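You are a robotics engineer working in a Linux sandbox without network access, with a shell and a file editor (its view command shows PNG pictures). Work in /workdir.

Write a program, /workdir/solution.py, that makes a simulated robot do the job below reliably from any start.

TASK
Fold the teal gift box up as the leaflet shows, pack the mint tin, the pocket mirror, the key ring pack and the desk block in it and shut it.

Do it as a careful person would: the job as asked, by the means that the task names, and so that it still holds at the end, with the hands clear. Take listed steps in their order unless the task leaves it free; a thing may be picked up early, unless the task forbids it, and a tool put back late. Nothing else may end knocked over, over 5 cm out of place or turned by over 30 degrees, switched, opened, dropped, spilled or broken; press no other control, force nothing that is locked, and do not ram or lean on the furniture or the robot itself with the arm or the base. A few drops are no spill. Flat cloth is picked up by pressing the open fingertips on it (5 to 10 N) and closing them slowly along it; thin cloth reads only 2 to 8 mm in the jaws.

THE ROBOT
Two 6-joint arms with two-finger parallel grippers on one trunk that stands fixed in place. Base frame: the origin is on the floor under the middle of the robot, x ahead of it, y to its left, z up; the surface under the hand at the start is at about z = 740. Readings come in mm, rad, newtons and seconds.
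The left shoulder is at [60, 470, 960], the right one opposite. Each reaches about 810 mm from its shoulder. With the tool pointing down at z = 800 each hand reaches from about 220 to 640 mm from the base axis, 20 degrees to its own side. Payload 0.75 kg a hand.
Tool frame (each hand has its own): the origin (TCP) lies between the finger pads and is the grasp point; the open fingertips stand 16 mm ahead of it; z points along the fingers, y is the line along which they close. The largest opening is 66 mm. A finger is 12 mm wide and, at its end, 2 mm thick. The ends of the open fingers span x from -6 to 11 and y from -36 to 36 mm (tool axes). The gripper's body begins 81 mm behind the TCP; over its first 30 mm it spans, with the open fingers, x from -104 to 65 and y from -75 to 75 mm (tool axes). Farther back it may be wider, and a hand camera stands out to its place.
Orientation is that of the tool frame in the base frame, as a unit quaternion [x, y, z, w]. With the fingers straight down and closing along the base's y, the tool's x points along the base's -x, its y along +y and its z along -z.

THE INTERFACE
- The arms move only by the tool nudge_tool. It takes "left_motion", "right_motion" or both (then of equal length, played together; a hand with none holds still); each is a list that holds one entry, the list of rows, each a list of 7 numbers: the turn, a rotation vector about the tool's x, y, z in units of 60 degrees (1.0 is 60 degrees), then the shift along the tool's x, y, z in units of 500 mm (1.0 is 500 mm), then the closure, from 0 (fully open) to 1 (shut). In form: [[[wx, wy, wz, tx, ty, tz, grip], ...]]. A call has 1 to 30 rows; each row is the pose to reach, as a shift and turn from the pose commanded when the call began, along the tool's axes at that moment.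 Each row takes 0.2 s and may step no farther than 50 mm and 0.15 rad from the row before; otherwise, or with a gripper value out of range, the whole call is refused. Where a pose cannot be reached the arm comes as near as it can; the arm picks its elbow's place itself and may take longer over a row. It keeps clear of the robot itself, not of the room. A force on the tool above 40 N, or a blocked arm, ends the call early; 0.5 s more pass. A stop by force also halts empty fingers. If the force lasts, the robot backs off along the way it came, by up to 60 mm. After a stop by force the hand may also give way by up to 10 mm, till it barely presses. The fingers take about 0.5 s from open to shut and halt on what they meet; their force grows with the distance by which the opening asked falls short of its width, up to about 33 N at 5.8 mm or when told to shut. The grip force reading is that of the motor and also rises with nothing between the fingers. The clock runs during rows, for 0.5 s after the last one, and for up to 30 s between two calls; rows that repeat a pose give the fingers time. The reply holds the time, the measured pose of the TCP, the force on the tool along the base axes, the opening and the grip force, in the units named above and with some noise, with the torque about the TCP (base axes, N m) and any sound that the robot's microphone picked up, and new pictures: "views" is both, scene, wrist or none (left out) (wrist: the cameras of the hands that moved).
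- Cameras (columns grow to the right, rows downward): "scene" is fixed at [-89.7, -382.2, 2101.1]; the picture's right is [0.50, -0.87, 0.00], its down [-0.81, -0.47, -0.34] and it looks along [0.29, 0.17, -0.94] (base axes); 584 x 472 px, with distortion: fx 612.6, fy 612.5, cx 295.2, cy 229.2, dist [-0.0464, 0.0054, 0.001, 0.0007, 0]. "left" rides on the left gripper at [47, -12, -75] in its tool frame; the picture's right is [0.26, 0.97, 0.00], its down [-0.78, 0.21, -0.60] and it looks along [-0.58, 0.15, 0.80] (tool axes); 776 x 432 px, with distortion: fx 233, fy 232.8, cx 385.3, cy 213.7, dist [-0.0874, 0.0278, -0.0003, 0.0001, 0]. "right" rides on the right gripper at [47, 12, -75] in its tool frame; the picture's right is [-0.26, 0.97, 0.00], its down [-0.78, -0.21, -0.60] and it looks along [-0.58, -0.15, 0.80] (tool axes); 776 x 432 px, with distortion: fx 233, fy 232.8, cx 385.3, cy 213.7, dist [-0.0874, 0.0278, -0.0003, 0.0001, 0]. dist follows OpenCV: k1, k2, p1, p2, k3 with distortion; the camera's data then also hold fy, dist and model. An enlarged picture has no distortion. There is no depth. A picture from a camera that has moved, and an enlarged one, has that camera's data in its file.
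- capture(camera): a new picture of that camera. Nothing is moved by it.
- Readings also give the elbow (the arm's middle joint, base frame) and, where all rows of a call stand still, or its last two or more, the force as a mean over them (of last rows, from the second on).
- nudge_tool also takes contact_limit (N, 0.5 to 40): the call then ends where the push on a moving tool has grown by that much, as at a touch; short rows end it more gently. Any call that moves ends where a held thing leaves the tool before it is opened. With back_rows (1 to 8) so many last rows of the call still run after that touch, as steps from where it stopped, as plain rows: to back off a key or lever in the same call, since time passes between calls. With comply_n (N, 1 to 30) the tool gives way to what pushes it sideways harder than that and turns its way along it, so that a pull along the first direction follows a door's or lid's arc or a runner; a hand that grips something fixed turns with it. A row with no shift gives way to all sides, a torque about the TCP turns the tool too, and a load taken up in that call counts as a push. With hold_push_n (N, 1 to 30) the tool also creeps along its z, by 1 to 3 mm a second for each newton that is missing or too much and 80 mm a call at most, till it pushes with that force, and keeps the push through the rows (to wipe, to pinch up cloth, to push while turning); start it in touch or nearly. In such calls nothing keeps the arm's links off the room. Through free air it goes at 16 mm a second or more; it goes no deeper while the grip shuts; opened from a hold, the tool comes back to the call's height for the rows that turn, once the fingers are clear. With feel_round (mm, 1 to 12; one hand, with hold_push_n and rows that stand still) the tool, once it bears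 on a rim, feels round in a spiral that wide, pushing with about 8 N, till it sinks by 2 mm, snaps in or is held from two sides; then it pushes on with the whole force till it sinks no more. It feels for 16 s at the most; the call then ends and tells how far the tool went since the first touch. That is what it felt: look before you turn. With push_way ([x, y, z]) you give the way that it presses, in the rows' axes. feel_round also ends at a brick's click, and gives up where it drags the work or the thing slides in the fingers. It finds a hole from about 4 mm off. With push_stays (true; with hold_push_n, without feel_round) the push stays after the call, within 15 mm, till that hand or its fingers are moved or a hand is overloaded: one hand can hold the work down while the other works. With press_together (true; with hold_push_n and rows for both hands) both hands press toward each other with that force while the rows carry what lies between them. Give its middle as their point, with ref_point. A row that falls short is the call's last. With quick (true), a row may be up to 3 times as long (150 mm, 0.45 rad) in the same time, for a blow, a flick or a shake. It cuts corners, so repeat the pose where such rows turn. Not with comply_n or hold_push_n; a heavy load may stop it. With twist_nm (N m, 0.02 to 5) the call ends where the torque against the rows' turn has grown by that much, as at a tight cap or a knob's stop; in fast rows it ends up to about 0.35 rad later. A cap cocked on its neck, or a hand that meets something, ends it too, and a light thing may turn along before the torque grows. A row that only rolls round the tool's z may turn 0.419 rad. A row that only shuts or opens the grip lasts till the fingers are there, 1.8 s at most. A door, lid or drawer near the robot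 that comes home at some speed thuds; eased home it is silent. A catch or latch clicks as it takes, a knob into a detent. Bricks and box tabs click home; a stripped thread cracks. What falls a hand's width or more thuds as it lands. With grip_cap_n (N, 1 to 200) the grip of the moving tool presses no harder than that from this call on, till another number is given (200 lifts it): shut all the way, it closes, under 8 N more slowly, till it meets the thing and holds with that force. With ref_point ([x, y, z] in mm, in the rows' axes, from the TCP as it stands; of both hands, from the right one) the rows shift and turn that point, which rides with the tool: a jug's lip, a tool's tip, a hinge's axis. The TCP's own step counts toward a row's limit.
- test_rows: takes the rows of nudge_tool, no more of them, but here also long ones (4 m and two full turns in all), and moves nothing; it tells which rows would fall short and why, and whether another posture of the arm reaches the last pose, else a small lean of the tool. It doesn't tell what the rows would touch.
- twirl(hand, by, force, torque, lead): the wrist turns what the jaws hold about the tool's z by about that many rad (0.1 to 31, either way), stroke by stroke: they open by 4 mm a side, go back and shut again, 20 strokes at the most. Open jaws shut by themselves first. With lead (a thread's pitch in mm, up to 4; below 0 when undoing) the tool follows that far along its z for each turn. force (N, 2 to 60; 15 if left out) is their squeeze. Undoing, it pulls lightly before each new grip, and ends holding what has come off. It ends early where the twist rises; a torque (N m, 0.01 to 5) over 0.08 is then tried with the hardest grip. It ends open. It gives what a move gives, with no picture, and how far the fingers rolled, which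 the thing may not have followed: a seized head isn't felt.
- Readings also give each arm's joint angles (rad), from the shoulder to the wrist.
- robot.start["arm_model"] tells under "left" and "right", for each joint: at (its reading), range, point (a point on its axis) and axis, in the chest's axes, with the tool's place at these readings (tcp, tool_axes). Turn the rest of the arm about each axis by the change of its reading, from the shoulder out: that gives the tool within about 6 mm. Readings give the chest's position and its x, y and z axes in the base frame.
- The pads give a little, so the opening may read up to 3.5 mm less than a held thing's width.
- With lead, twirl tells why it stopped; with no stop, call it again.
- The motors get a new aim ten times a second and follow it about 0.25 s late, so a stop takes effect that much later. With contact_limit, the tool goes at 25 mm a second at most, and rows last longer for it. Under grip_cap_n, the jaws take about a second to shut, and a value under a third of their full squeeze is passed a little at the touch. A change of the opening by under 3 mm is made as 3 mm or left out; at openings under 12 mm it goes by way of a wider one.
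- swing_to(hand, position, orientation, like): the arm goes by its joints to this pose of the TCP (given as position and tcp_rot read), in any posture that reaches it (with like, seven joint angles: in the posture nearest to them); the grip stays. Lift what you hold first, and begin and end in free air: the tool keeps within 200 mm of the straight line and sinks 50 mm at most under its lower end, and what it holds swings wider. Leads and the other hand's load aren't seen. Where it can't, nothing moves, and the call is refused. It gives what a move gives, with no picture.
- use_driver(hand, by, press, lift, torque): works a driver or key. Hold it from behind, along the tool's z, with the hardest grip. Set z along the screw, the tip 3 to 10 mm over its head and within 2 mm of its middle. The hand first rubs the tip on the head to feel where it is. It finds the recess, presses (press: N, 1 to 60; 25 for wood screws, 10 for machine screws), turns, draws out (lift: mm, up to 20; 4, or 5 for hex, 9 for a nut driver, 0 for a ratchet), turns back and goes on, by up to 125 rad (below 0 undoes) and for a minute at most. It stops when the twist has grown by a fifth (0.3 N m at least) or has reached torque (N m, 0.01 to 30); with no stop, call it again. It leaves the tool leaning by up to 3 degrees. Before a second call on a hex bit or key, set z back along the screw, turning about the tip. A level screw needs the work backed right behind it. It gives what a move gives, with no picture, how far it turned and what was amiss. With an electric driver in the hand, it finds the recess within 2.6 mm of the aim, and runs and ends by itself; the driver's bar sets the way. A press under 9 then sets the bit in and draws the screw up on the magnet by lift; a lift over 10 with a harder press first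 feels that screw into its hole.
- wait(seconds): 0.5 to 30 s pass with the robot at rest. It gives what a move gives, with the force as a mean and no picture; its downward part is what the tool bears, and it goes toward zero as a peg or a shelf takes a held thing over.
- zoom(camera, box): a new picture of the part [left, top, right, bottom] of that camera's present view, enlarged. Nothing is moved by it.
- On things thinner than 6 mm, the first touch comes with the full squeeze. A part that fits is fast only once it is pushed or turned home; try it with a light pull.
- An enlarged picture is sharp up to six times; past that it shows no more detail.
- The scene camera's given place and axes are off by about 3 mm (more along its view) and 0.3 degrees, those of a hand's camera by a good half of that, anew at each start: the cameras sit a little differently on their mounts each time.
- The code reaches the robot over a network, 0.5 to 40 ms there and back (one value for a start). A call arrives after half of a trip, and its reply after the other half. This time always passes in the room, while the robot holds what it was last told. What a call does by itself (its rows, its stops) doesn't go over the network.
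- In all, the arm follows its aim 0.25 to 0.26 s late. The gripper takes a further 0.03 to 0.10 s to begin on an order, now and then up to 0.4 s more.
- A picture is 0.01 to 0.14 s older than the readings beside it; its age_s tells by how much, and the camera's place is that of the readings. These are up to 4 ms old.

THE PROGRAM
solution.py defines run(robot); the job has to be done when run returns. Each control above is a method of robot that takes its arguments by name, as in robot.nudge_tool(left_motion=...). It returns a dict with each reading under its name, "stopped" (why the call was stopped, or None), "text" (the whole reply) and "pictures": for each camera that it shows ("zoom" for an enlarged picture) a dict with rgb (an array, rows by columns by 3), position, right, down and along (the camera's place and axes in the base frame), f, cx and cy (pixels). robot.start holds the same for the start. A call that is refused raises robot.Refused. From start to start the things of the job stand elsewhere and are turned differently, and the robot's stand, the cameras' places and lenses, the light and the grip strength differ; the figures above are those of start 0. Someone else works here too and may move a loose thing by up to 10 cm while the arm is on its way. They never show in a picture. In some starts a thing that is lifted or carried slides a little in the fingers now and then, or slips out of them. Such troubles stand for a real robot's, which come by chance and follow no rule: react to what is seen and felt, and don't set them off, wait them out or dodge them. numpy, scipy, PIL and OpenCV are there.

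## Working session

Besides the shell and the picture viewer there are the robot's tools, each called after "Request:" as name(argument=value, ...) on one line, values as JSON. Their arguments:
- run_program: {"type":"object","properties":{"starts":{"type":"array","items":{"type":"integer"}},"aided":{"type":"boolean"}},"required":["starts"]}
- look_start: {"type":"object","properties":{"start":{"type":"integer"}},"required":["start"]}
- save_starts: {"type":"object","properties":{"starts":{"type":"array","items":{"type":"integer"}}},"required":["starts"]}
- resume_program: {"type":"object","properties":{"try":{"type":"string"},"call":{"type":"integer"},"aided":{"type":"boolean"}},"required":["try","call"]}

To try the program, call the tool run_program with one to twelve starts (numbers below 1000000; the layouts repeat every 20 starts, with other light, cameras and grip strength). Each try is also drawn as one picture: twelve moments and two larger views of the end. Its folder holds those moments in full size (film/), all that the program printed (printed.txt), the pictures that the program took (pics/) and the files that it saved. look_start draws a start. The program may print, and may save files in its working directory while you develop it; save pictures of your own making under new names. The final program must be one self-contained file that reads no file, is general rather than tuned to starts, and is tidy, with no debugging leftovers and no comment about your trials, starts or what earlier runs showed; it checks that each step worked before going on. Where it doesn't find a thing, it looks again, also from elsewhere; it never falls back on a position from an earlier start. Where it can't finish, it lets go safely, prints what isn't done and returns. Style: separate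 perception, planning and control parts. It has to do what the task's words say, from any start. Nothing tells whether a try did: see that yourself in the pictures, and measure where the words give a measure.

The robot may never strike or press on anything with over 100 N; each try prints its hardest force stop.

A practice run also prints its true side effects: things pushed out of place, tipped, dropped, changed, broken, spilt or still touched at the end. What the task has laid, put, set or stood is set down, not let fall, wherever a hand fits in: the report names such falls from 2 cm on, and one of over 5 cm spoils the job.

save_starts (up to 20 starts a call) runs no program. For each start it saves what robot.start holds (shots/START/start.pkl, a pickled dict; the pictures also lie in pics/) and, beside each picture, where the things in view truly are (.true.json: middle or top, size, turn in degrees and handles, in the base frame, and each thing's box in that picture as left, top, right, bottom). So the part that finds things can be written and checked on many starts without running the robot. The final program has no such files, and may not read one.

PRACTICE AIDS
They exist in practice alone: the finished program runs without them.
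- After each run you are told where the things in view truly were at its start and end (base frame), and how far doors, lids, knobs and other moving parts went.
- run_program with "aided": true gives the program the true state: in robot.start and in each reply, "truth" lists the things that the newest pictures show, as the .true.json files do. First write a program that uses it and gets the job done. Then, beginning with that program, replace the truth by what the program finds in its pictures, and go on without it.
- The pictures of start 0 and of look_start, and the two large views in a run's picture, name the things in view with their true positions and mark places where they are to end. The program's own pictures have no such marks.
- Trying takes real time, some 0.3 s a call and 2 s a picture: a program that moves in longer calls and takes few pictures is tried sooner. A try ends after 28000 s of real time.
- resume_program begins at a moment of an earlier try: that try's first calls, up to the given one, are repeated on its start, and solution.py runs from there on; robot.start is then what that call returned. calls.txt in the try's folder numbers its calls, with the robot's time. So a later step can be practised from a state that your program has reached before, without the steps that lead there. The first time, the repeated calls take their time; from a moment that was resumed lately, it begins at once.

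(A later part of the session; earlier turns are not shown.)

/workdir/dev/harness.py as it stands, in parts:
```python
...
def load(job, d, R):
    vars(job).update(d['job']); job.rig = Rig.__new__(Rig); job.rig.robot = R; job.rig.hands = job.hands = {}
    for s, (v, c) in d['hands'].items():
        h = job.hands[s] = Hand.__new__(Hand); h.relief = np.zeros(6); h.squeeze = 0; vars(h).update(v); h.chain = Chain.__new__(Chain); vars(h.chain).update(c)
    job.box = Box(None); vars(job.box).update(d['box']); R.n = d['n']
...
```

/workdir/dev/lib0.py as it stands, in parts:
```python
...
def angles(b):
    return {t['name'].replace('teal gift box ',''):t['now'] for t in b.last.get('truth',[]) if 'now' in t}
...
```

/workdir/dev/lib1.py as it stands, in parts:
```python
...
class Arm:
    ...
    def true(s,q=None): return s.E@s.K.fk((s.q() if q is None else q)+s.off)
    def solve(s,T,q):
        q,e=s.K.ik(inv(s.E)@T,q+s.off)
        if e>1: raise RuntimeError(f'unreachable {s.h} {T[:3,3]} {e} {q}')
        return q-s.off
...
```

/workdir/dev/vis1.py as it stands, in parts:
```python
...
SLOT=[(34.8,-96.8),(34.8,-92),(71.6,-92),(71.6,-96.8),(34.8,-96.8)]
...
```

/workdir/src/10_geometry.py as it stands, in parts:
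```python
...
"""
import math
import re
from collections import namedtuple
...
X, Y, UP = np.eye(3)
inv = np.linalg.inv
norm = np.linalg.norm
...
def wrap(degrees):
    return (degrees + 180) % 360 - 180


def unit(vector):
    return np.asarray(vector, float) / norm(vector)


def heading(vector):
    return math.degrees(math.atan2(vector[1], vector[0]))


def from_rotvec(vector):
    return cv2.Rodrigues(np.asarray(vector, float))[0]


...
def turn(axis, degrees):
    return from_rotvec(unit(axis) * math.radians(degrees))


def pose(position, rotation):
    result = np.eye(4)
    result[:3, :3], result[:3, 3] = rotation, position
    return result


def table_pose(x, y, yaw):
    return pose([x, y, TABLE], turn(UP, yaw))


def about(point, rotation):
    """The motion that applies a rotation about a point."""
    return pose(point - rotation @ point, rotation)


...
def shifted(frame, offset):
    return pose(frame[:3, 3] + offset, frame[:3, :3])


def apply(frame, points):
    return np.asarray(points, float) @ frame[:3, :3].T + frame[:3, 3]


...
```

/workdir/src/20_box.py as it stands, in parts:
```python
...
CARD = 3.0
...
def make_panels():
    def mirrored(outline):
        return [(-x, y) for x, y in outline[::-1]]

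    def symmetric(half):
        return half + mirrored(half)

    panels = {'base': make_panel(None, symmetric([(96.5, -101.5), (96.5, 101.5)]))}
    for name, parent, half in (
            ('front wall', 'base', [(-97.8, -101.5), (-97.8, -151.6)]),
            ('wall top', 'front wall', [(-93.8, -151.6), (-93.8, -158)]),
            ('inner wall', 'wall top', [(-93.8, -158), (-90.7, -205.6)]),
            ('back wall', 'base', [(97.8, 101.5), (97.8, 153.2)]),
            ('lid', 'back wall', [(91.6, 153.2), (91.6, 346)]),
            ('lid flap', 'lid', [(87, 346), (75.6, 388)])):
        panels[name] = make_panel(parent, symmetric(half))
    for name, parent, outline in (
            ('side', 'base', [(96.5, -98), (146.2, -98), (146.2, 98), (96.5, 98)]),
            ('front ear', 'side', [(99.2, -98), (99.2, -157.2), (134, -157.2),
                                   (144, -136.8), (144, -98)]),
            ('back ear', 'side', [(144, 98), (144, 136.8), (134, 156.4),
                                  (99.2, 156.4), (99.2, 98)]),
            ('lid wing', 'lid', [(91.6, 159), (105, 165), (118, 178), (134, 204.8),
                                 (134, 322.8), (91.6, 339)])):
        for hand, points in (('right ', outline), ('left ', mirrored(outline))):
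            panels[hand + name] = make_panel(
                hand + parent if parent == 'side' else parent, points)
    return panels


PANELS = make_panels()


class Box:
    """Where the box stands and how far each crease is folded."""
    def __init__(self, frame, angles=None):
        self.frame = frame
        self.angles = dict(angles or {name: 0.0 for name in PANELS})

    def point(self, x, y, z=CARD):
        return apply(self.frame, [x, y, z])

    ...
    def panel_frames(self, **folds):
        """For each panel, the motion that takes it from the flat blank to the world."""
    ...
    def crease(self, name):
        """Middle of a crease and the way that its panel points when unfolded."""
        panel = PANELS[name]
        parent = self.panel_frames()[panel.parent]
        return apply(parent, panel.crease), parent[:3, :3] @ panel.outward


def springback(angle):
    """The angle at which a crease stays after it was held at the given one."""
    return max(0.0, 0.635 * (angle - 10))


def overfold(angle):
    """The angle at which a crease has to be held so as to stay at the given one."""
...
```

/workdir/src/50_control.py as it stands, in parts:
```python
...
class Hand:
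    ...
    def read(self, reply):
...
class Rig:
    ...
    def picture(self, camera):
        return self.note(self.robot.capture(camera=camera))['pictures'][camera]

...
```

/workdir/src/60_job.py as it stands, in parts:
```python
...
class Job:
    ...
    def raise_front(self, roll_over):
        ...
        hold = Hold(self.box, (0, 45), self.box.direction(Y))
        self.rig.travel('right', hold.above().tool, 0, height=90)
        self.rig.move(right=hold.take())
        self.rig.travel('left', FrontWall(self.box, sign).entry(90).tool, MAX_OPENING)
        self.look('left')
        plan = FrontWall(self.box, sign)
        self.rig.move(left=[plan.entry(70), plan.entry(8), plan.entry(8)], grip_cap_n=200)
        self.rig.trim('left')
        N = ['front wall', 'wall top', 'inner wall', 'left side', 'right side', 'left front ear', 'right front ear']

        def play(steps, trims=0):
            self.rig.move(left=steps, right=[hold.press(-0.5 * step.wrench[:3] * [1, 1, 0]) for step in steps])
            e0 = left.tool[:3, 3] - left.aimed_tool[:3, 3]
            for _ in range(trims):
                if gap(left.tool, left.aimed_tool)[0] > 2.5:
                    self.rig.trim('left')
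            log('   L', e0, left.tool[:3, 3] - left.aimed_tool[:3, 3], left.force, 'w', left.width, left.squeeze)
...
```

View /workdir/pics/m.png

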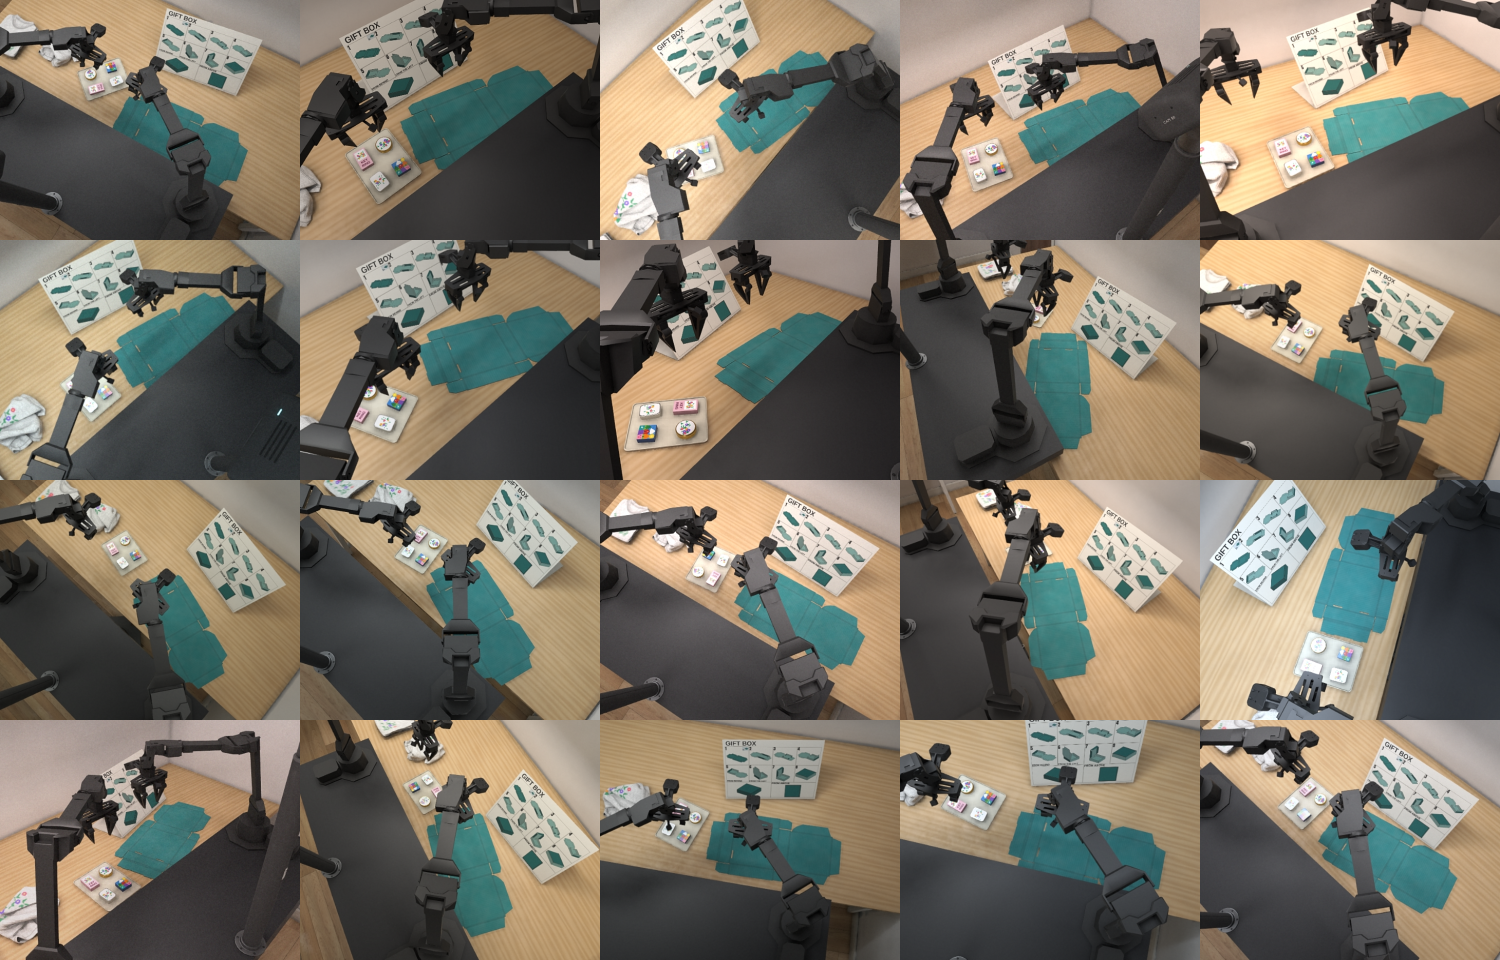

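```bash
cd /workdir; cat > src/30_perception.py <<'EOF'

# ============================================================================
# Perception: the box
#
# The card's faces are teal and its cut edges tan. The model is cast into the
# pictures, and moved and folded until its teal parts cover those that are seen.
# ============================================================================

Solid = namedtuple('Solid', 'panel outline normals offsets teal')
FOLDS = [name for name in PANELS if name != 'base']


def make_solid(panel, outline, hole=False):
    """A convex piece of card as bounding planes, each of them teal or not."""
    edges = np.roll(outline, -1, 0) - outline
    sides = np.cross(edges, UP) / norm(edges, axis=1, keepdims=True)
    offsets = (sides * outline).sum(1)
    creases = np.array([other.crease for name, other in PANELS.items()
                        if panel in (name, other.parent)])
    joined = np.abs(creases @ sides.T - offsets).min(0) < 0.1
    return Solid(panel, outline, np.vstack([UP, -UP, sides]),
                 np.r_[CARD + 0.05 * hole, 0.05 * hole, offsets],
                 np.r_[True, True, joined] & (not hole))


def make_solids():
    solids = [make_solid(name, panel.outline) for name, panel in PANELS.items()]
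    for sign in (1, -1):
        for panel, outline in (('inner wall', TAB), ('base', SLOT)):
            points = np.array([[sign * x, y, 0.0] for x, y in outline[::sign]])
            solids.append(make_solid(panel, points, hole=outline is SLOT))
    return solids


def make_rims():
    """Points along both faces of every solid's outline, with their tangents and solids."""
    rims = []
    for index, solid in enumerate(SOLIDS):
        for start, end in zip(solid.outline, np.roll(solid.outline, -1, 0)):
            count = int(norm(end - start) / 5)
            rims += [(start + (end - start) * (i + 0.5) / count + height * UP, unit(end - start), index)
                     for i in range(count) for height in (0, CARD)]
    return [np.array(column) for column in zip(*rims)]


def carried_by(names):
    """The indices of the solids that move when these creases fold."""
    def carried(panel):
        return panel is not None and (panel in names or carried(PANELS[panel].parent))

    return [index for index, solid in enumerate(SOLIDS) if carried(solid.panel)]


def all_but(indices):
    return [index for index in range(len(SOLIDS)) if index not in indices]


SOLIDS = make_solids()
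RIM_POINTS, RIM_TANGENTS, RIM_SOLIDS = make_rims()


def camera_pose(picture):
    axes = np.stack([picture['right'], picture['down'], picture['along']], 1)
    return pose(picture['position'], Rotation.from_matrix(axes).as_matrix())


class View:
    """A picture with the pose of its camera, and how far off that pose may be.

    Its evidence is 1 on teal, -1 on the table and other light things, and 0 on
    the dark robot, which may hide either.
    """

    def __init__(self, picture, eye, slack=(0.01, 0.001)):
        self.picture, self.eye = picture, eye
        self.slack = np.repeat(slack, 3)
        self.colours = cv2.GaussianBlur(picture['rgb'].astype(np.float32), (0, 0), 0.7)
        red, green, blue = cv2.split(self.colours)
        teal = green - red > 0.18 * (green + red + 20)
        light = (red - blue > 0.2 * red + 8) | (red > 0.72 * np.percentile(red[::4, ::4], 92))
        self.evidence = np.where(teal, 1, -1 * light).astype(np.float32)
        self.contrast = green - red

    def pixels(self, points):
        """Where points show; those that the lens cannot take in land far outside."""
        local = (points - self.eye[:3, 3]) @ self.eye[:3, :3]
        x, y = (local[..., axis] / np.maximum(local[..., 2], 1e-3) for axis in (0, 1))
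        k1, k2, p1, p2, k3 = self.picture.get('dist', np.zeros(5))
        square = np.minimum(x * x + y * y, 4)
        gain = 1 + square * (k1 + square * (k2 + square * k3))
        x, y = np.clip([x, y], -9, 9)
        column = x * gain + 2 * p1 * x * y + p2 * (square + 2 * x * x)
        row = y * gain + 2 * p2 * x * y + p1 * (square + 2 * y * y)
        return np.stack([self.picture['cx'] + self.picture['f'] * column,
                         self.picture['cy'] + self.picture.get('fy', self.picture['f']) * row], -1)

    def shows(self, pixels, margin=3):
        size = np.array(self.evidence.shape[::-1])
        return ((pixels > margin) & (pixels < size - 1 - margin)).all(-1)


def sample(image, pixels):
    return cv2.remap(image, pixels.astype(np.float32), None, cv2.INTER_LINEAR)


def cast(frames, eye, rays, indices, behind=None):
    """For each ray from the eye: the inverse of its length to the card, the solid and its colour."""
    if behind is None:
        behind = np.zeros(len(rays), np.float32), np.full(len(rays), -1), np.zeros(len(rays), bool)
    nearness, owner, teal = (array.copy() for array in behind)
    rays = np.ascontiguousarray(rays.T, np.float32)
    for index in indices:
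        solid = SOLIDS[index]
        frame = frames[solid.panel]
        normals = solid.normals @ frame[:3, :3].T
        clearance = normals @ (eye[:3, 3] - frame[:3, 3]) - solid.offsets + 1e-6
        rates = (normals / -clearance[:, None]).astype(np.float32) @ rays
        facing = clearance > 0
        entry = rates[facing].min(0, initial=np.inf)
        hit = np.flatnonzero((entry > nearness) & (entry > rates[~facing].max(0)))
        nearness[hit], owner[hit] = entry[hit], index
        teal[hit] = solid.teal[facing][rates[:, hit][facing].argmin(0)]
    return nearness, owner, teal


def table_grid(centre, count, pitch):
    steps = np.arange(-count, count + 1) * pitch
    x, y = np.meshgrid(centre[0] + steps, centre[1] + steps)
    return np.stack([x, y, np.full(x.shape, centre[2])], -1)


def locate(box, views, unknown=(), reach=130, swing=18):
    """The box's pose to a few mm, by sliding its image over the pictures on the table's plane."""
    pitch, size = 5.0, 72
    margin, centre = int(reach / pitch), box.point(0, 90)
    frames, known = box.panel_frames(), all_but(carried_by(unknown))
    turns = np.arange(-swing, swing + 1, 2.0)
    offsets = table_grid(np.zeros(3), margin, pitch)
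    scores = -0.3 * np.abs(turns)[:, None, None] - 0.1 * norm(offsets, axis=-1)
    for view in views:
        seen = sample(view.evidence, view.pixels(table_grid(centre, size + margin, pitch)))
        rays = table_grid(centre, size, pitch).reshape(-1, 3) - view.eye[:3, 3]
        drawn = cast(frames, view.eye, rays, known)[2].reshape(2 * size + 1, -1).astype(np.float32)
        for score, angle in zip(scores, turns):
            spin = cv2.getRotationMatrix2D((size, size), -angle, 1)
            score += cv2.matchTemplate(seen, cv2.warpAffine(drawn, spin, drawn.shape), cv2.TM_CCORR)
    best = np.unravel_index(scores.argmax(), scores.shape)
    return shifted(about(centre, turn(UP, turns[best[0]])) @ box.frame, offsets[best[1:]])


def best_folds(box, views, options):
    """Of several settings of some creases, the one that agrees best with the pictures."""
    moving = carried_by(options[0])
    settings = [box.panel_frames(**option) for option in options]
    corners = np.vstack([apply(frames[SOLIDS[index].panel], SOLIDS[index].outline)
                         for frames in settings[::3] for index in moving])
    scores = -1e-3 * np.array([sum(abs(angle - box.angles[name]) for name, angle in option.items())
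                               for option in options])
    for view in views:
        local = apply(inv(view.eye), corners)
        spread = np.clip(local[:, :2] / np.maximum(local[:, 2:], 1), [-1.7, -1], [1.7, 1])
        x, y = np.meshgrid(*np.linspace(spread.min(0), spread.max(0), 130).T)
        rays = np.stack([x, y, np.ones(x.shape)], -1) @ view.eye[:3, :3].T
        evidence = sample(view.evidence, view.pixels(view.eye[:3, 3] + rays))
        rays, evidence = rays[evidence != 0], evidence[evidence != 0]
        rest = cast(settings[0], view.eye, rays, all_but(moving))
        scores += [evidence @ cast(frames, view.eye, rays, moving, rest)[2] for frames in settings]
    return options[scores.argmax()]


def teal_borders(box, view):
    """Rim points where the model's teal ends in a view, with the one-pixel step that leaves the teal."""
    frames = box.panel_frames()
    placing = np.array([frames[solid.panel] for solid in SOLIDS])[RIM_SOLIDS]
    points = np.einsum('nij,nj->ni', placing[:, :3, :3], RIM_POINTS) + placing[:, :3, 3]
    tangents = np.einsum('nij,nj->ni', placing[:, :3, :3], RIM_TANGENTS)
    shown = view.shows(view.pixels(points))
    points, tangents, solids = points[shown], tangents[shown], RIM_SOLIDS[shown]
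    rays = points - view.eye[:3, 3]
    across = np.cross(rays, tangents)
    across /= norm(across, axis=1, keepdims=True)
    across /= norm(view.pixels(points + across) - view.pixels(points), axis=1, keepdims=True)
    before, after = (cast(frames, view.eye, rays + step * across, all_but(())) for step in (-1.2, 1.2))
    border = (before[2] != after[2]) & ((before[1] == solids) | (after[1] == solids))
    across[after[2]] *= -1
    return points[border], across[border], solids[border]


def match_borders(box, view, radius):
    """The model's borders that are seen within so many pixels, and by how many they are missed."""
    points, across, solids = teal_borders(box, view)
    if not len(points):
        return points, across, solids, np.zeros(0)
    steps = np.arange(-radius - 2, radius + 2.1, 0.5)
    start = view.pixels(points)
    pixels = start[:, None] + (view.pixels(points + across) - start)[:, None] * steps[:, None]
    evidence, contrast = sample(view.evidence, pixels), sample(view.contrast, pixels)
    drop = contrast[:, 3:-5] - contrast[:, 5:-3]
    ends = (evidence[:, :-8] > 0.5) & (np.minimum(evidence[:, 6:-2], evidence[:, 8:]) < -0.4)
    scores = drop * ends * (1 - 0.5 * (steps[4:-4] / radius) ** 2)
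    best = scores.argmax(1)
    seen = np.flatnonzero((scores.max(1) > 5) & (best > 0) & (best < drop.shape[1] - 1))
    low, peak, high = (drop[seen, best[seen] + step] for step in (-1, 0, 1))
    between = np.clip((high - low) / np.maximum(2 * (2 * peak - low - high), 1e-3), -1, 1)
    return points[seen], across[seen], solids[seen], steps[4:-4][best[seen]] + 0.5 * between


Fit = namedtuple('Fit', 'box eyes covariance matches')


def refine(box, views, slack, radii):
    """Fit the box's pose, its folds and the cameras' poses to the borders that are seen.

    Slack tells how far off x, y, yaw and each of FOLDS may be.
    """
    sigma = np.concatenate([slack] + [view.slack for view in views])
    state = np.zeros(len(sigma))
    eyes, fitted = [view.eye for view in views], box
    views = [copy.copy(view) for view in views]
    for radius in radii:
        levers, misses = [], []
        for number, view in enumerate(views):
            points, across, solids, miss = match_borders(fitted, view, radius)
            gradient = across / (across ** 2).sum(1, keepdims=True)

            def turning(origin):
                return np.radians(np.cross(points - origin, gradient))

            lever = np.zeros((len(points), len(sigma)))
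            lever[:, :2], lever[:, 2] = gradient[:, :2], turning(fitted.frame[:3, 3])[:, 2]
            for column, (name, origin, axis) in enumerate(fitted.hinges(), 3):
                lever[:, column] = turning(origin) @ axis * np.isin(solids, carried_by([name]))
            first = len(slack) + 6 * number
            lever[:, first:first + 6] = -np.hstack([gradient, turning(view.eye[:3, 3])])
            levers.append(lever)
            misses.append(miss)
        lever, miss = np.vstack(levers), np.concatenate(misses)
        change = np.zeros(len(sigma))
        for scale in (0.6, 0.4, 0.3, 0.25, 0.25):
            weight = 1 / (1 + ((miss - lever @ change) / (scale * radius + 0.4)) ** 2) ** 2
            weighted = lever.T * weight / (0.3 * radius + 0.6) ** 2
            information = weighted @ lever + np.diag(sigma ** -2.0)
            change = np.linalg.solve(information, weighted @ miss - state / sigma ** 2)
        state += change
        fitted = Box(shifted(box.frame @ pose(np.zeros(3), turn(UP, state[2])), [*state[:2], 0]),
                     {name: box.angles[name] + state[3 + i] for i, name in enumerate(FOLDS)})
        for view, eye, offset in zip(views, eyes, state[len(slack):].reshape(-1, 6)):
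            view.eye = pose(eye[:3, 3] + offset[:3], from_rotvec(np.radians(offset[3:])) @ eye[:3, :3])
    return Fit(fitted, [view.eye for view in views], inv(information),
               [int((np.abs(miss) < 1.2).sum()) for miss in misses])


def fold_slack(box, unknown):
    """Creases that were never folded lie flat; the others give a little."""
    return [10 if name in unknown else 3 if abs(box.angles[name]) > 1 else 0.05 for name in FOLDS]


def track(box, views, searches):
    """Find the box again. Each search lists the settings that some creases may now have."""
    unknown = [name for options in searches for name in options[0]]
    box = Box(locate(box, views, unknown), box.angles)
    for radii in ((12, 8, 5, 4), (5, 3, 2, 2)):
        for options in searches:
            box.angles.update(best_folds(box, views, options))
        fit = refine(box, views, [10, 10, 3] + fold_slack(box, unknown), radii)
        box, views = fit.box, [moved(view, eye) for view, eye in zip(views, fit.eyes)]
    return fit


def moved(view, eye):
    view = copy.copy(view)
    view.eye = eye
    return view


def angles_of(name, low, high):
    return [{name: float(angle)} for angle in range(low, high + 1, 2)]
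EOF
python3 - <<'EOF'
import re
p='/workdir/src/10_geometry.py';s=open(p).read()
s=s.replace("import math\n","import copy\nimport math\n");open(p,'w').write(s)
p='/workdir/src/20_box.py';s=open(p).read()
s=s.replace("PANELS = make_panels()\n","PANELS = make_panels()\nTAB = [(36, -205.5), (37.5, -208.5), (69, -208.5), (70.4, -205.5)]\nSLOT = [(34.8, -96.8), (71.6, -96.8), (71.6, -92), (34.8, -92)]\n")
s=s.replace('''        return apply(parent, panel.crease), parent[:3, :3] @ panel.outward
''','''        return apply(parent, panel.crease), parent[:3, :3] @ panel.outward

    def hinges(self):
        """Name, middle and axis of each crease."""
        frames = self.panel_frames()
        return [(name, apply(frames[name], panel.crease),
                 frames[name][:3, :3] @ np.cross(panel.outward, UP))
                for name, panel in PANELS.items() if panel.parent]
''')
s=s.replace("{name: 0.0 for name in PANELS})","{name: 0.0 for name in PANELS if name != 'base'})")
open(p,'w').write(s)
EOF
cat > dev/p0.py <<'EOF'
import os; os.environ['OPENBLAS_NUM_THREADS']='1'
import glob,pickle,json,time,sys
for f in sorted(glob.glob('/workdir/src/[123]*.py')): exec(open(f).read())
np.set_printoptions(precision=1,suppress=True,linewidth=200)
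def draw(view,box,eye=None,scale=1):
    v=moved(view,view.eye if eye is None else eye);im=cv2.resize(v.picture['rgb'],None,fx=scale,fy=scale)
    for P,c in ((teal_borders(box,v)[0],(255,0,0)),(match_borders(box,v,2)[0],(255,255,0))):
        for p in (v.pixels(P)+.5)*scale-.5: cv2.circle(im,tuple(np.round(p).astype(int).tolist()),1,c,-1)
    return im
def sheet(ims,cols,w=776,name='/workdir/pics/m.png'):
    h=max(int(i.shape[0]*w/i.shape[1]) for i in ims);o=np.zeros((h*((len(ims)-1)//cols+1),w*cols,3),np.uint8)
    for k,i in enumerate(ims):
        i=cv2.resize(i,(w,int(i.shape[0]*w/i.shape[1])),interpolation=cv2.INTER_AREA);o[k//cols*h:k//cols*h+len(i),k%cols*w:k%cols*w+w]=i
    cv2.imwrite(name,o[...,::-1])
def short(n): return ''.join(w[0] for w in n.split())
EOF
cat > /tmp/t1.py <<'EOF'
exec(open('/workdir/dev/p0.py').read())
ims=[]
for s in range(20):
    pic=pickle.load(open(f'/workdir/shots/{s}/start.pkl','rb'))['pictures']['scene']
    b=[t for t in json.load(open(f'/workdir/shots/{s}/pics/000_scene.true.json'))['things'] if t['name']=='teal gift box'][0]
    t=time.time();v=View(pic,camera_pose(pic));box=Box(table_pose(350,-170,175))
    box.frame=locate(box,[v],reach=200,swing=60);t1=time.time()-t
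    fit=track(box,[v],[]);F=fit.box.frame
    print(s,F[:2,3]-b['centre'][:2],'%.1f'%wrap(heading(F[:3,0])-b['yaw']),fit.matches,'%.2f %.2f'%(t1,time.time()-t),end=' | ')
    if s in(4,7,15,8):ims.append(draw(v,fit.box))
sheet(ims,2,584)
EOF
python3 /tmp/t1.py
```

```text
0 [3.  8.2] 0.2 [335] 0.26 0.40 | 1 [ 6.3 -1.7] 0.0 [359] 0.17 0.35 | 2 [12.2 -5.8] 0.7 [454] 0.17 0.37 | 3 [-7.   6.9] 0.2 [414] 0.15 0.30 | 4 [-4.  -3.5] 0.3 [441] 0.16 0.27 | 5 [9.2 4.8] -0.6 [381] 0.14 0.25 | 6 [ 2.3 -4. ] 0.4 [511] 0.15 0.26 | 7 [-0.1 -5.6] -0.4 [373] 0.15 0.25 | 8 [-0.2 11. ] -0.3 [449] 0.14 0.25 | 9 [-5.8  5. ] -0.5 [411] 0.14 0.25 | 10 [-4.9  1. ] 0.2 [362] 0.15 0.25 | 11 [7.4 1. ] -0.5 [466] 0.20 0.33 | 12 [ 2.7 -1.8] -0.0 [478] 0.19 0.30 | 13 [6.6 3.2] -0.1 [411] 0.21 0.36 | 14 [ 4.9 -1.9] -0.3 [516] 0.20 0.33 | 15 [  7.3 -16.3] 0.1 [449] 0.32 0.45 | 16 [-2.9  1.8] 0.1 [427] 0.18 0.31 | 17 [-0.2  3.3] 0.1 [546] 0.33 0.56 | 18 [ 1.5 -3.2] 0.2 [318] 0.21 0.33 | 19 [6.8 2.1] -0.5 [519] 0.16 0.27 | 
```

```bash
cd /workdir; cat > /tmp/t2.py <<'EOF'
exec(open('/workdir/dev/p0.py').read())
rng=np.random.default_rng(0);ims=[];E=[]
for run in ('025','039','045','056'):
  prev=None
  for f in sorted(glob.glob(f'/workdir/runs/{run}_start10/look_*.pkl')):
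    d=pickle.load(open(f,'rb'));A={k:v for k,v in d['angles'].items() if k!='base'}
    if prev is None: prev=A
    ch=[k for k in A if abs(A[k]-prev[k])>4 and k!='wall top']
    guess=dict(prev);guess['wall top']=A['wall top'];prev=A
    box=Box(shifted(d['frame']@pose(np.zeros(3),turn(UP,rng.normal(0,2))),[*rng.normal(0,8,2),0]),guess)
    v=View(d['pic'],d['eye'],(.7,.2));t=time.time()
    fit=track(box,[v],[angles_of(k,-60 if 'ear' in k else 0,110) for k in ch]);t=time.time()-t
    F=fit.box.frame;e=np.r_[F[:2,3]-d['frame'][:2,3],wrap(heading(F[:3,0])-heading(d['frame'][:3,0]))]
    ea={short(k):(round(A[k]),round(fit.box.angles[k])) for k in A if k in ch or abs(A[k]-fit.box.angles[k])>3}
    bad=np.abs(e[:2]).max()>3 or any(abs(a-b)>3 for a,b in ea.values())
    print(run,f[-8:-4],e,fit.matches,str(ea).replace("'",''),'BAD' if bad else '')
    if bad: ims.append(draw(v,fit.box,fit.eyes[0]))
print(t);sheet(ims[:8],2)
EOF
python3 /tmp/t2.py
```

```text
025 0032 [ 0.   1.4 -0.2] [91] {} 
025 0037 [-0.2 -1.2 -0.2] [134] {} 
025 0049 [ 0.4 -0.9 -0.2] [143] {} 
025 0061 [ 0.3 -1.3 -0.1] [139] {} 
025 0073 [ 0.2 -0.9 -0.2] [139] {} 
025 0087 [-0.3 -1.1 -0.2] [135] {} 
025 0099 [ 0.3 -1.  -0.1] [141] {} 
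025 0111 [ 0.1 -1.1 -0.2] [141] {} 
025 0123 [ 0.  -1.2 -0.1] [142] {} 
025 0135 [ 0.4 -1.1 -0.1] [141] {} 
025 0149 [-0.  -1.2 -0.2] [138] {} 
025 0161 [ 0.3 -1.1 -0.1] [140] {} 
025 0173 [ 0. -1. -0.] [141] {} 
039 0117 [-0.4 -1.  -0.2] [140] {} 
039 0128 [ 0.3 -1.2 -0.2] [182] {rfe: (-8, -7), rbe: (-8, 0)} BAD
039 0139 [ 0.5 -1.  -0.2] [183] {rs: (89, 89), rfe: (-34, -34), rbe: (-34, -8)} BAD
039 0141 [ 0.  -0.2 -0.2] [91] {} 
039 0152 [ 1.5 -1.8 -0.1] [129] {ls: (87, 89), lfe: (-13, -12), lbe: (-13, -2)} BAD
039 0163 [-0.1  1.1 -0.1] [106] {ls: (92, 92), lfe: (-29, -29), lbe: (-29, -14)} BAD
039 0170 [ 0.2 -0.5 -0. ] [194] {lfe: (-29, -33)} BAD
039 0177 [ 0.6  0.  -0. ] [388] {rfe: (64, 65)} 
039 0184 [-0.2  0.1 -0.3] [290] {rfe: (80, 80)} 
039 0186 [-0.1  1.4 -0.3] [267] {} 
039 0193 [-0.7  1.2 -0.1] [113] {lfe: (54, 54)} 
039 0200 [-0.1  0.5 -0. ] [131] {lfe: (72, 73)} 
039 0202 [-0.4  2.8 -0.1] [94] {} 
039 0209 [-1.6  2.   0.1] [73] {lbe: (54, 52)} 
039 0216 [ 1.6  1.7 -0.2] [84] {lbe: (69, 68)} 
039 0223 [ 2.1  0.2 -0.3] [86] {lbe: (74, 73)} 
039 0225 [ 2.5  1.3 -0.5] [209] {} 
039 0232 [ 1.2 -0.1 -0.3] [277] {rbe: (52, 51)} 
039 0239 [ 0.7 -0.8 -0.2] [304] {rbe: (76, 76)} 
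039 0242 [-2.5  0.8 -0.2] [135] {} 
039 0255 [-0.1 41.2 -0.1] [51] {iw: (24, 84)} BAD
039 0264 [-0.9  7.7 -0.1] [90] {iw: (56, 64)} BAD
039 0273 [-1.7 -0.9 -0.3] [158] {} 
039 0309 [28.4 19.  -5.5] [50] {fw: (49, 116), rs: (83, 86), ls: (79, 110), lfe: (78, 109)} BAD
045 0408 [-0.7  2.1  0.3] [189] {wt: (84, 80)} BAD
045 0420 [-2.3  0.7  0.7] [241] {wt: (84, 80), ls: (89, 86), llw: (8, 16)} BAD
045 0430 [-0.2  4.1 -0.2] [173] {fw: (90, 87), wt: (84, 80), llw: (31, 26)} BAD
045 0439 [-2.5  5.1  0.8] [233] {wt: (84, 80), llw: (79, 79)} BAD
045 0446 [ 3.6  1.6 -0.5] [99] {} BAD
045 0459 [ 31.4 -37.6 -13.7] [6] {lf: (25, 85)} BAD
045 0468 [  2.9 -21.9  -0.2] [71] {lf: (51, 86)} BAD
045 0477 [ 1.4  1.5 -0.2] [67] {lf: (78, 79)} 
045 0486 [ 1.8  2.5 -0.1] [111] {lf: (101, 101)} 
045 0489 [ 2.7  0.5 -0.5] [229] {} 
045 0497 [ 2.4  0.7 -0.5] [220] {} 
045 0507 [ 2.5  0.7 -0.5] [222] {rlw: (4, 5)} 
045 0518 [ 3.1  0.8 -0.3] [221] {rlw: (26, 23)} BAD
045 0527 [ 2.7 -0.  -0.2] [185] {rlw: (61, 59)} 
045 0536 [ 2.   0.3 -0. ] [240] {rlw: (78, 75)} 
056 0442 [ 0.7  2.5 -0.4] [251] {fw: (90, 87), wt: (84, 80)} BAD
056 0450 [-0.1  2.8 -0.4] [166] {fw: (90, 87), wt: (84, 80)} BAD
056 0462 [-0.5  1.8  0.1] [303] {fw: (90, 87), wt: (84, 80), llw: (94, 93)} BAD
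056 0468 [ 2.8  1.1 -0.5] [233] {} 
056 0480 [ 1.   0.6 -0.1] [241] {rs: (89, 77), rlw: (12, 13)} BAD
056 0491 [ 2.9  1.5 -0.2] [212] {rlw: (34, 31)} 
056 0500 [ 2.4  0.3 -0.1] [237] {rlw: (78, 76)} 
056 0509 [ 2.2  0.3 -0.4] [247] {rlw: (90, 89)} 
056 0516 [ 3.2  1.6 -0.4] [92] {} BAD
056 0529 [-12.4 -36.3  -0.3] [58] {lf: (25, 92)} BAD
056 0538 [  1.7 -23.1  -0.3] [70] {lf: (49, 86)} BAD
056 0547 [ 4.  -6.4 -0.3] [72] {lf: (78, 89)} BAD
056 0556 [ 2.2  1.  -0.2] [47] {} 
056 0567 [ 2.5 -0.6 -0.4] [92] {} 
056 0573 [-0.5  0.3 -0.1] [74] {rbe: (100, 84)} BAD
056 0580 [ 5.5  3.  -0.2] [95] {lbe: (96, 30)} BAD
0.23789334297180176
```

```bash
cd /workdir; cat > /tmp/t3.py <<'EOF'
exec(open('/workdir/dev/p0.py').read())
ims=[]
for s in (0,2,5,9,12,14,16,17):
    pic=pickle.load(open(f'/workdir/shots/{s}/start.pkl','rb'))['pictures']['left']
    T={t['name']:t for t in json.load(open(f'/workdir/shots/{s}/pics/000_scene.true.json'))['things']}
    v=View(pic,camera_pose(pic));c=np.array(T['order tray']['centre'],float);c[2]=760
    ims.append(sample(pic['rgb'],v.pixels(table_grid(c,190,.85)))[::-1])
sheet(ims,4,381)
EOF
python3 /tmp/t3.py
```

```text
(no output)
```

View /workdir/pics/m.png

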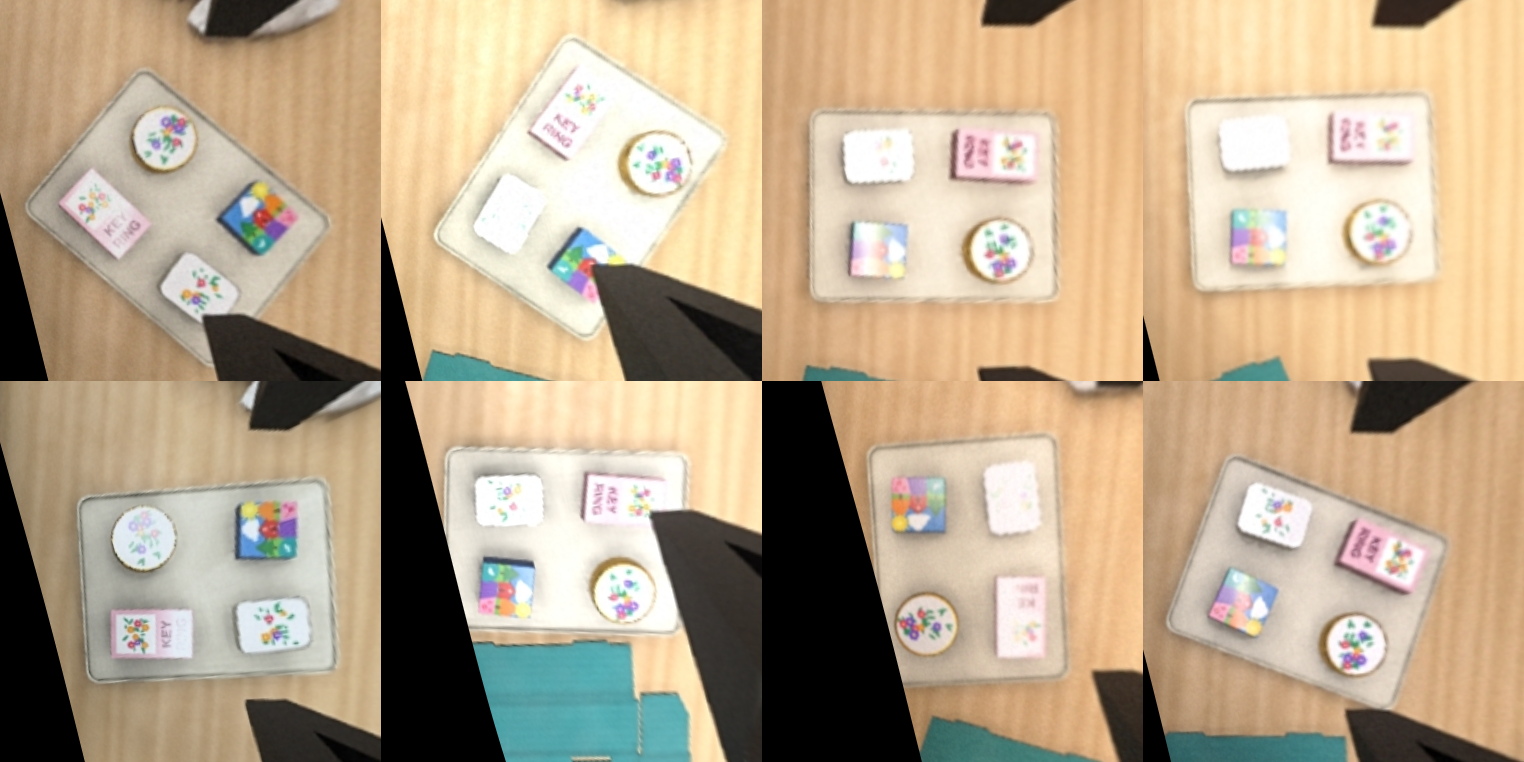

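```bash
cd /workdir; sed -n '/^def run(robot)/,$p' runs/047_start10/solution.py | sed -n '14,70p'; diff <(sed -n '/^class EarStroke/,/^class Press/p' runs/047_start10/solution.py) <(sed -n '/^class EarStroke/,/^class Press/p' src/40_planning.py); cut -c1-150 runs/047_start10/out.txt | head -30; cut -c1-170 runs/044_start10/out.txt
```

```text
    def __init__(self, box, name, sign, end, lean0, lean):
        EarStroke.__init__(self, box, name, sign)
        self.start = box.angles[name] - 22
        self.end, self.lean, self.lean0 = end, lean, lean0
        self.radius = min(31.5 / sin((self.end + 4 - self.start) / 2), 42)
        self.pin = self.on_arc(self.end + 4, self.radius + 3)
    def step(self, angle, height=0.0, press=0.0, rows=1):
        share = (angle - self.start) / (self.end - self.start)
        outer = self.on_arc(angle, self.radius + 6 * share - 3)
        outward, width = unit(outer - self.pin), min(norm(outer - self.pin), MAX_OPENING)
        away = unit(((outer + self.pin) / 2 - self.hinge) * [1, 1, 0])
        lean = self.lean0 + (self.lean - self.lean0) * min(1.2 * share, 1)
        rotation = turn(np.cross(UP, away), lean) @ tool_axes(self.sign * outward, -outward, 3)
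        return fingertip(self.pin + (height + 6 * sin(lean)) * UP, rotation, width, -press * UP, -self.sign * (width / 2 + 1), rows)
def ear(self, name, *P):
    hand = self.hands['right']
    sign = self.choose('right', (1, -1), lambda sign: Ear2(self.box, name, sign, *P).swing_in())
    stroke = Ear2(self.box, name, sign, *P)
    self.rig.travel('right', stroke.step(stroke.start, 75).tool, MAX_OPENING, height=90)
    self.look('right')
    stroke = Ear2(self.box, name, sign, *P)
    e = stroke.step(stroke.end).tool
    log(name, P, 'sign', sign, 'D405 z', round(apply(e, [-104, 0, -81])[2] - TABLE), 'cam z', round(apply(e, [65, 0, -81])[2] - TABLE))
    try:
        self.rig.move(right=[stroke.step(stroke.start, 65)] * 2)
        self.rig.move(right=stroke.swing_in(), grip_cap_n=15)
        self.rig.wait(4)
        log('  w', hand.width, 'S', hand.squeeze, 'F', hand.force, hand.tool[:3, 3] - hand.aimed_tool[:3, 3])
        self.dev_angle([name, PANELS[name].parent])
        self.rig.move(right=stroke.swing_back())
    except Stopped as reason:
        log('  stopped', reason); self.withdraw('right')
    self.look('right')
def st_try(j):
    ear(j, 'right front ear', 148, 10, 28)
    ear(j, 'left front ear', 153, 14, 33)
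    ear(j, 'left back ear', 148, 10, 28)
    ear(j, 'right back ear', 153, 14, 33)
STAGES = [('ears', None), ('try', st_try)]
resumed /workdir/runs/039_start10/ck_ears.pkl
t498 c242 box [ 376.6 -185. ] 179.2 rs=86 ls=89 rfe=80 lfe=72 rbe=76 lbe=73
right front ear (148, 10, 28) sign 1 D405 z 43 cam z 122
  w 7.2 S 0.0 F [ 1.5  2.4 19.5] [-1.3 -2.1 -1.4]
    c246 [147.9, 86.2] [376.0, -185.0, 741.0] 179.0
t510 c248 box [ 374.1 -187.3] 179.6 rs=86 ls=89 rfe=87 lfe=72 rbe=75 lbe=73
t513 c250 box [ 374.1 -187.3] 179.6 rs=86 ls=89 rfe=87 lfe=72 rbe=75 lbe=73
left front ear (153, 14, 33) sign 1 D405 z 144 cam z 52
  w 6.9 S 0.2 F [-7.4 -3.6 19.8] [-5.2  4.3  2.3]
    c254 [141.0, 88.9] [376.0, -186.0, 741.0] 180.0
t525 c256 box [ 377.2 -189. ] 179.4 rs=86 ls=88 rfe=87 lfe=82 rbe=75 lbe=73
t527 c258 box [ 377.1 -188.9] 179.4 rs=86 ls=88 rfe=87 lfe=82 rbe=75 lbe=73
left back ear (148, 10, 28) sign -1 D405 z 140 cam z 61
  w 7.5 S 0.1 F [-3.9 -4.3 19.7] [-0.5 -1.8  1.7]
    c262 [135.6, 88.4] [383.0, -186.0, 741.0] 179.0
t540 c264 box [ 380.5 -186.2] 179.0 rs=86 ls=88 rfe=87 lfe=82 rbe=75 lbe=79
t542 c266 box [ 380.5 -186.2] 178.9 rs=86 ls=88 rfe=87 lfe=82 rbe=75 lbe=79
right back ear (153, 14, 33) sign -1 D405 z 31 cam z 123
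  w 8.1 S 0.0 F [-0.5 -2.5 19.7] [ 0.5 -3.1 -1.6]
    c270 [148.5, 85.0] [381.0, -187.0, 741.0] 179.0
t555 c272 box [ 379.1 -184.2] 178.9 rs=84 ls=88 rfe=87 lfe=82 rbe=86 lbe=79
box [ 379.1 -184.2] 178.9 rs=84 ls=88 rfe=87 lfe=82 rbe=86 lbe=79
CKPT try call 273 t 554.7 wall 144
end wall 144
resumed /workdir/runs/040_start10/ck_front.pkl
t684 c370 box [ 334.3 -138.3] 180.1 fw=52 wt=29 iw=72 rs=88 ls=87 rfe=86 lfe=85 rbe=75 lbe=73
   L [-1.9 -2.5  4.1] [ 0.2 -0.3 -0.1  0.5  0.2 -0.8] [0.4 3.6 3.7] w 66.0 0.1
    c375 [90.5, 28.8, 71.9, 86.7, 87.1] [335.0, -138.0, 741.0] -180.0
   L [-2.4  2.8 -8.4] [ 0.1  0.3  1.2  0.2 -1.  -0. ] [-1.9  7.   2.5] w 41.1 0.1
    c377 [88.5, 35.1, 89.2, 86.7, 87.1] [335.0, -137.0, 741.0] -180.0
   L [ -4.1   4.9 -13.7] [ 0.2  0.5  1.7 -0.1 -1.5  0.4] [ 1.  -3.1  2. ] w 33.0 1.1
    c379 [88.9, 42.0, 110.8, 86.9, 87.1] [335.0, -137.0, 741.0] -180.0
   L [-4.3  3.3 -9.1] [ 0.3  0.4  1.1  0.1 -0.8 -0.4] [ 2.  -9.9 -1.8] w 16.2 2.2
    c381 [90.5, 50.1, 122.1, 87.5, 87.5] [335.0, -137.0, 741.0] -180.0
   L [ -3.8   4.3 -15.6] [ 0.3  0.9  1.5 -0.1 -1.7 -0.3] [  5.8 -16.1  -7.6] w 8.4 15.6
    c383 [90.5, 58.8, 120.6, 87.8, 87.8] [335.0, -135.0, 743.0] 180.0
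t708 c386 box [ 336.3 -131.8] 179.7 fw=90 wt=60 iw=120 bw=1 rs=88 ls=88 rfe=90 lfe=90 rbe=75 lbe=73
   R 16 [-1.7  0.7  1.2] [-1.9 -2.7 18.5] L [ -2.8   9.7 -10.9] [-0.1 -0.2 -3.9] 8.4 16.1
    c390 [90.5, 60.6, 118.9, 88.0, 88.0] [335.0, -130.0, 746.0] 180.0
   R 26 [-1.4  0.9  2.1] [-1.5 -3.  23.7] L [ -2.6  10.  -10.6] [ 0.4  0.4 -3.3] 8.4 16.0
    c392 [90.5, 61.0, 118.6, 88.0, 88.0] [336.0, -130.0, 746.0] 180.0
   R 34 [-1.2  0.8  2.6] [-0.4 -1.6 30.3] L [ -2.4  10.1 -10.4] [-0.4 -0.7 -3.2] 8.4 15.9
    c394 [90.4, 61.6, 118.0, 88.0, 88.0] [336.0, -130.0, 746.0] 180.0
   R 40 [-1.1  0.4  2.8] [ 0.9  0.4 33.8] L [ -2.2  10.2 -10.1] [ 0.  -0.3 -3.7] 8.4 15.6
    c396 [90.3, 63.6, 116.1, 88.1, 88.1] [336.0, -130.0, 746.0] 180.0
  TEXT 397 ['heard: click, click']
   R 0 [-3.1 -2.  -1.3] [ 0.1 -0.8 32.3] L [ -2.6  10.7 -13.4] [-2.5  2.4  9.8] 8.7 16.2
    c398 [90.5, 80.7, 99.8, 88.8, 88.8] [335.0, -129.0, 741.0] 179.0
   R 0 [-2.9 -2.1 -2.1] [ 1.5  0.4 31.6] L [-2.3 10.3 -7. ] [-5.4 10.2 22.4] 8.7 16.9
    c400 [90.5, 85.8, 94.7, 89.0, 89.0] [335.0, -129.0, 741.0] 179.0
    c403 [89.5, 84.1, 95.0, 89.0, 89.0] [338.0, -135.0, 742.0] 180.0
box [ 338.1 -134.8] 179.6 fw=90 wt=60 iw=120 rs=89 ls=89 rfe=90 lfe=90 rbe=75 lbe=73
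CKPT try call 406 t 734.4 wall 171
end wall 171
```

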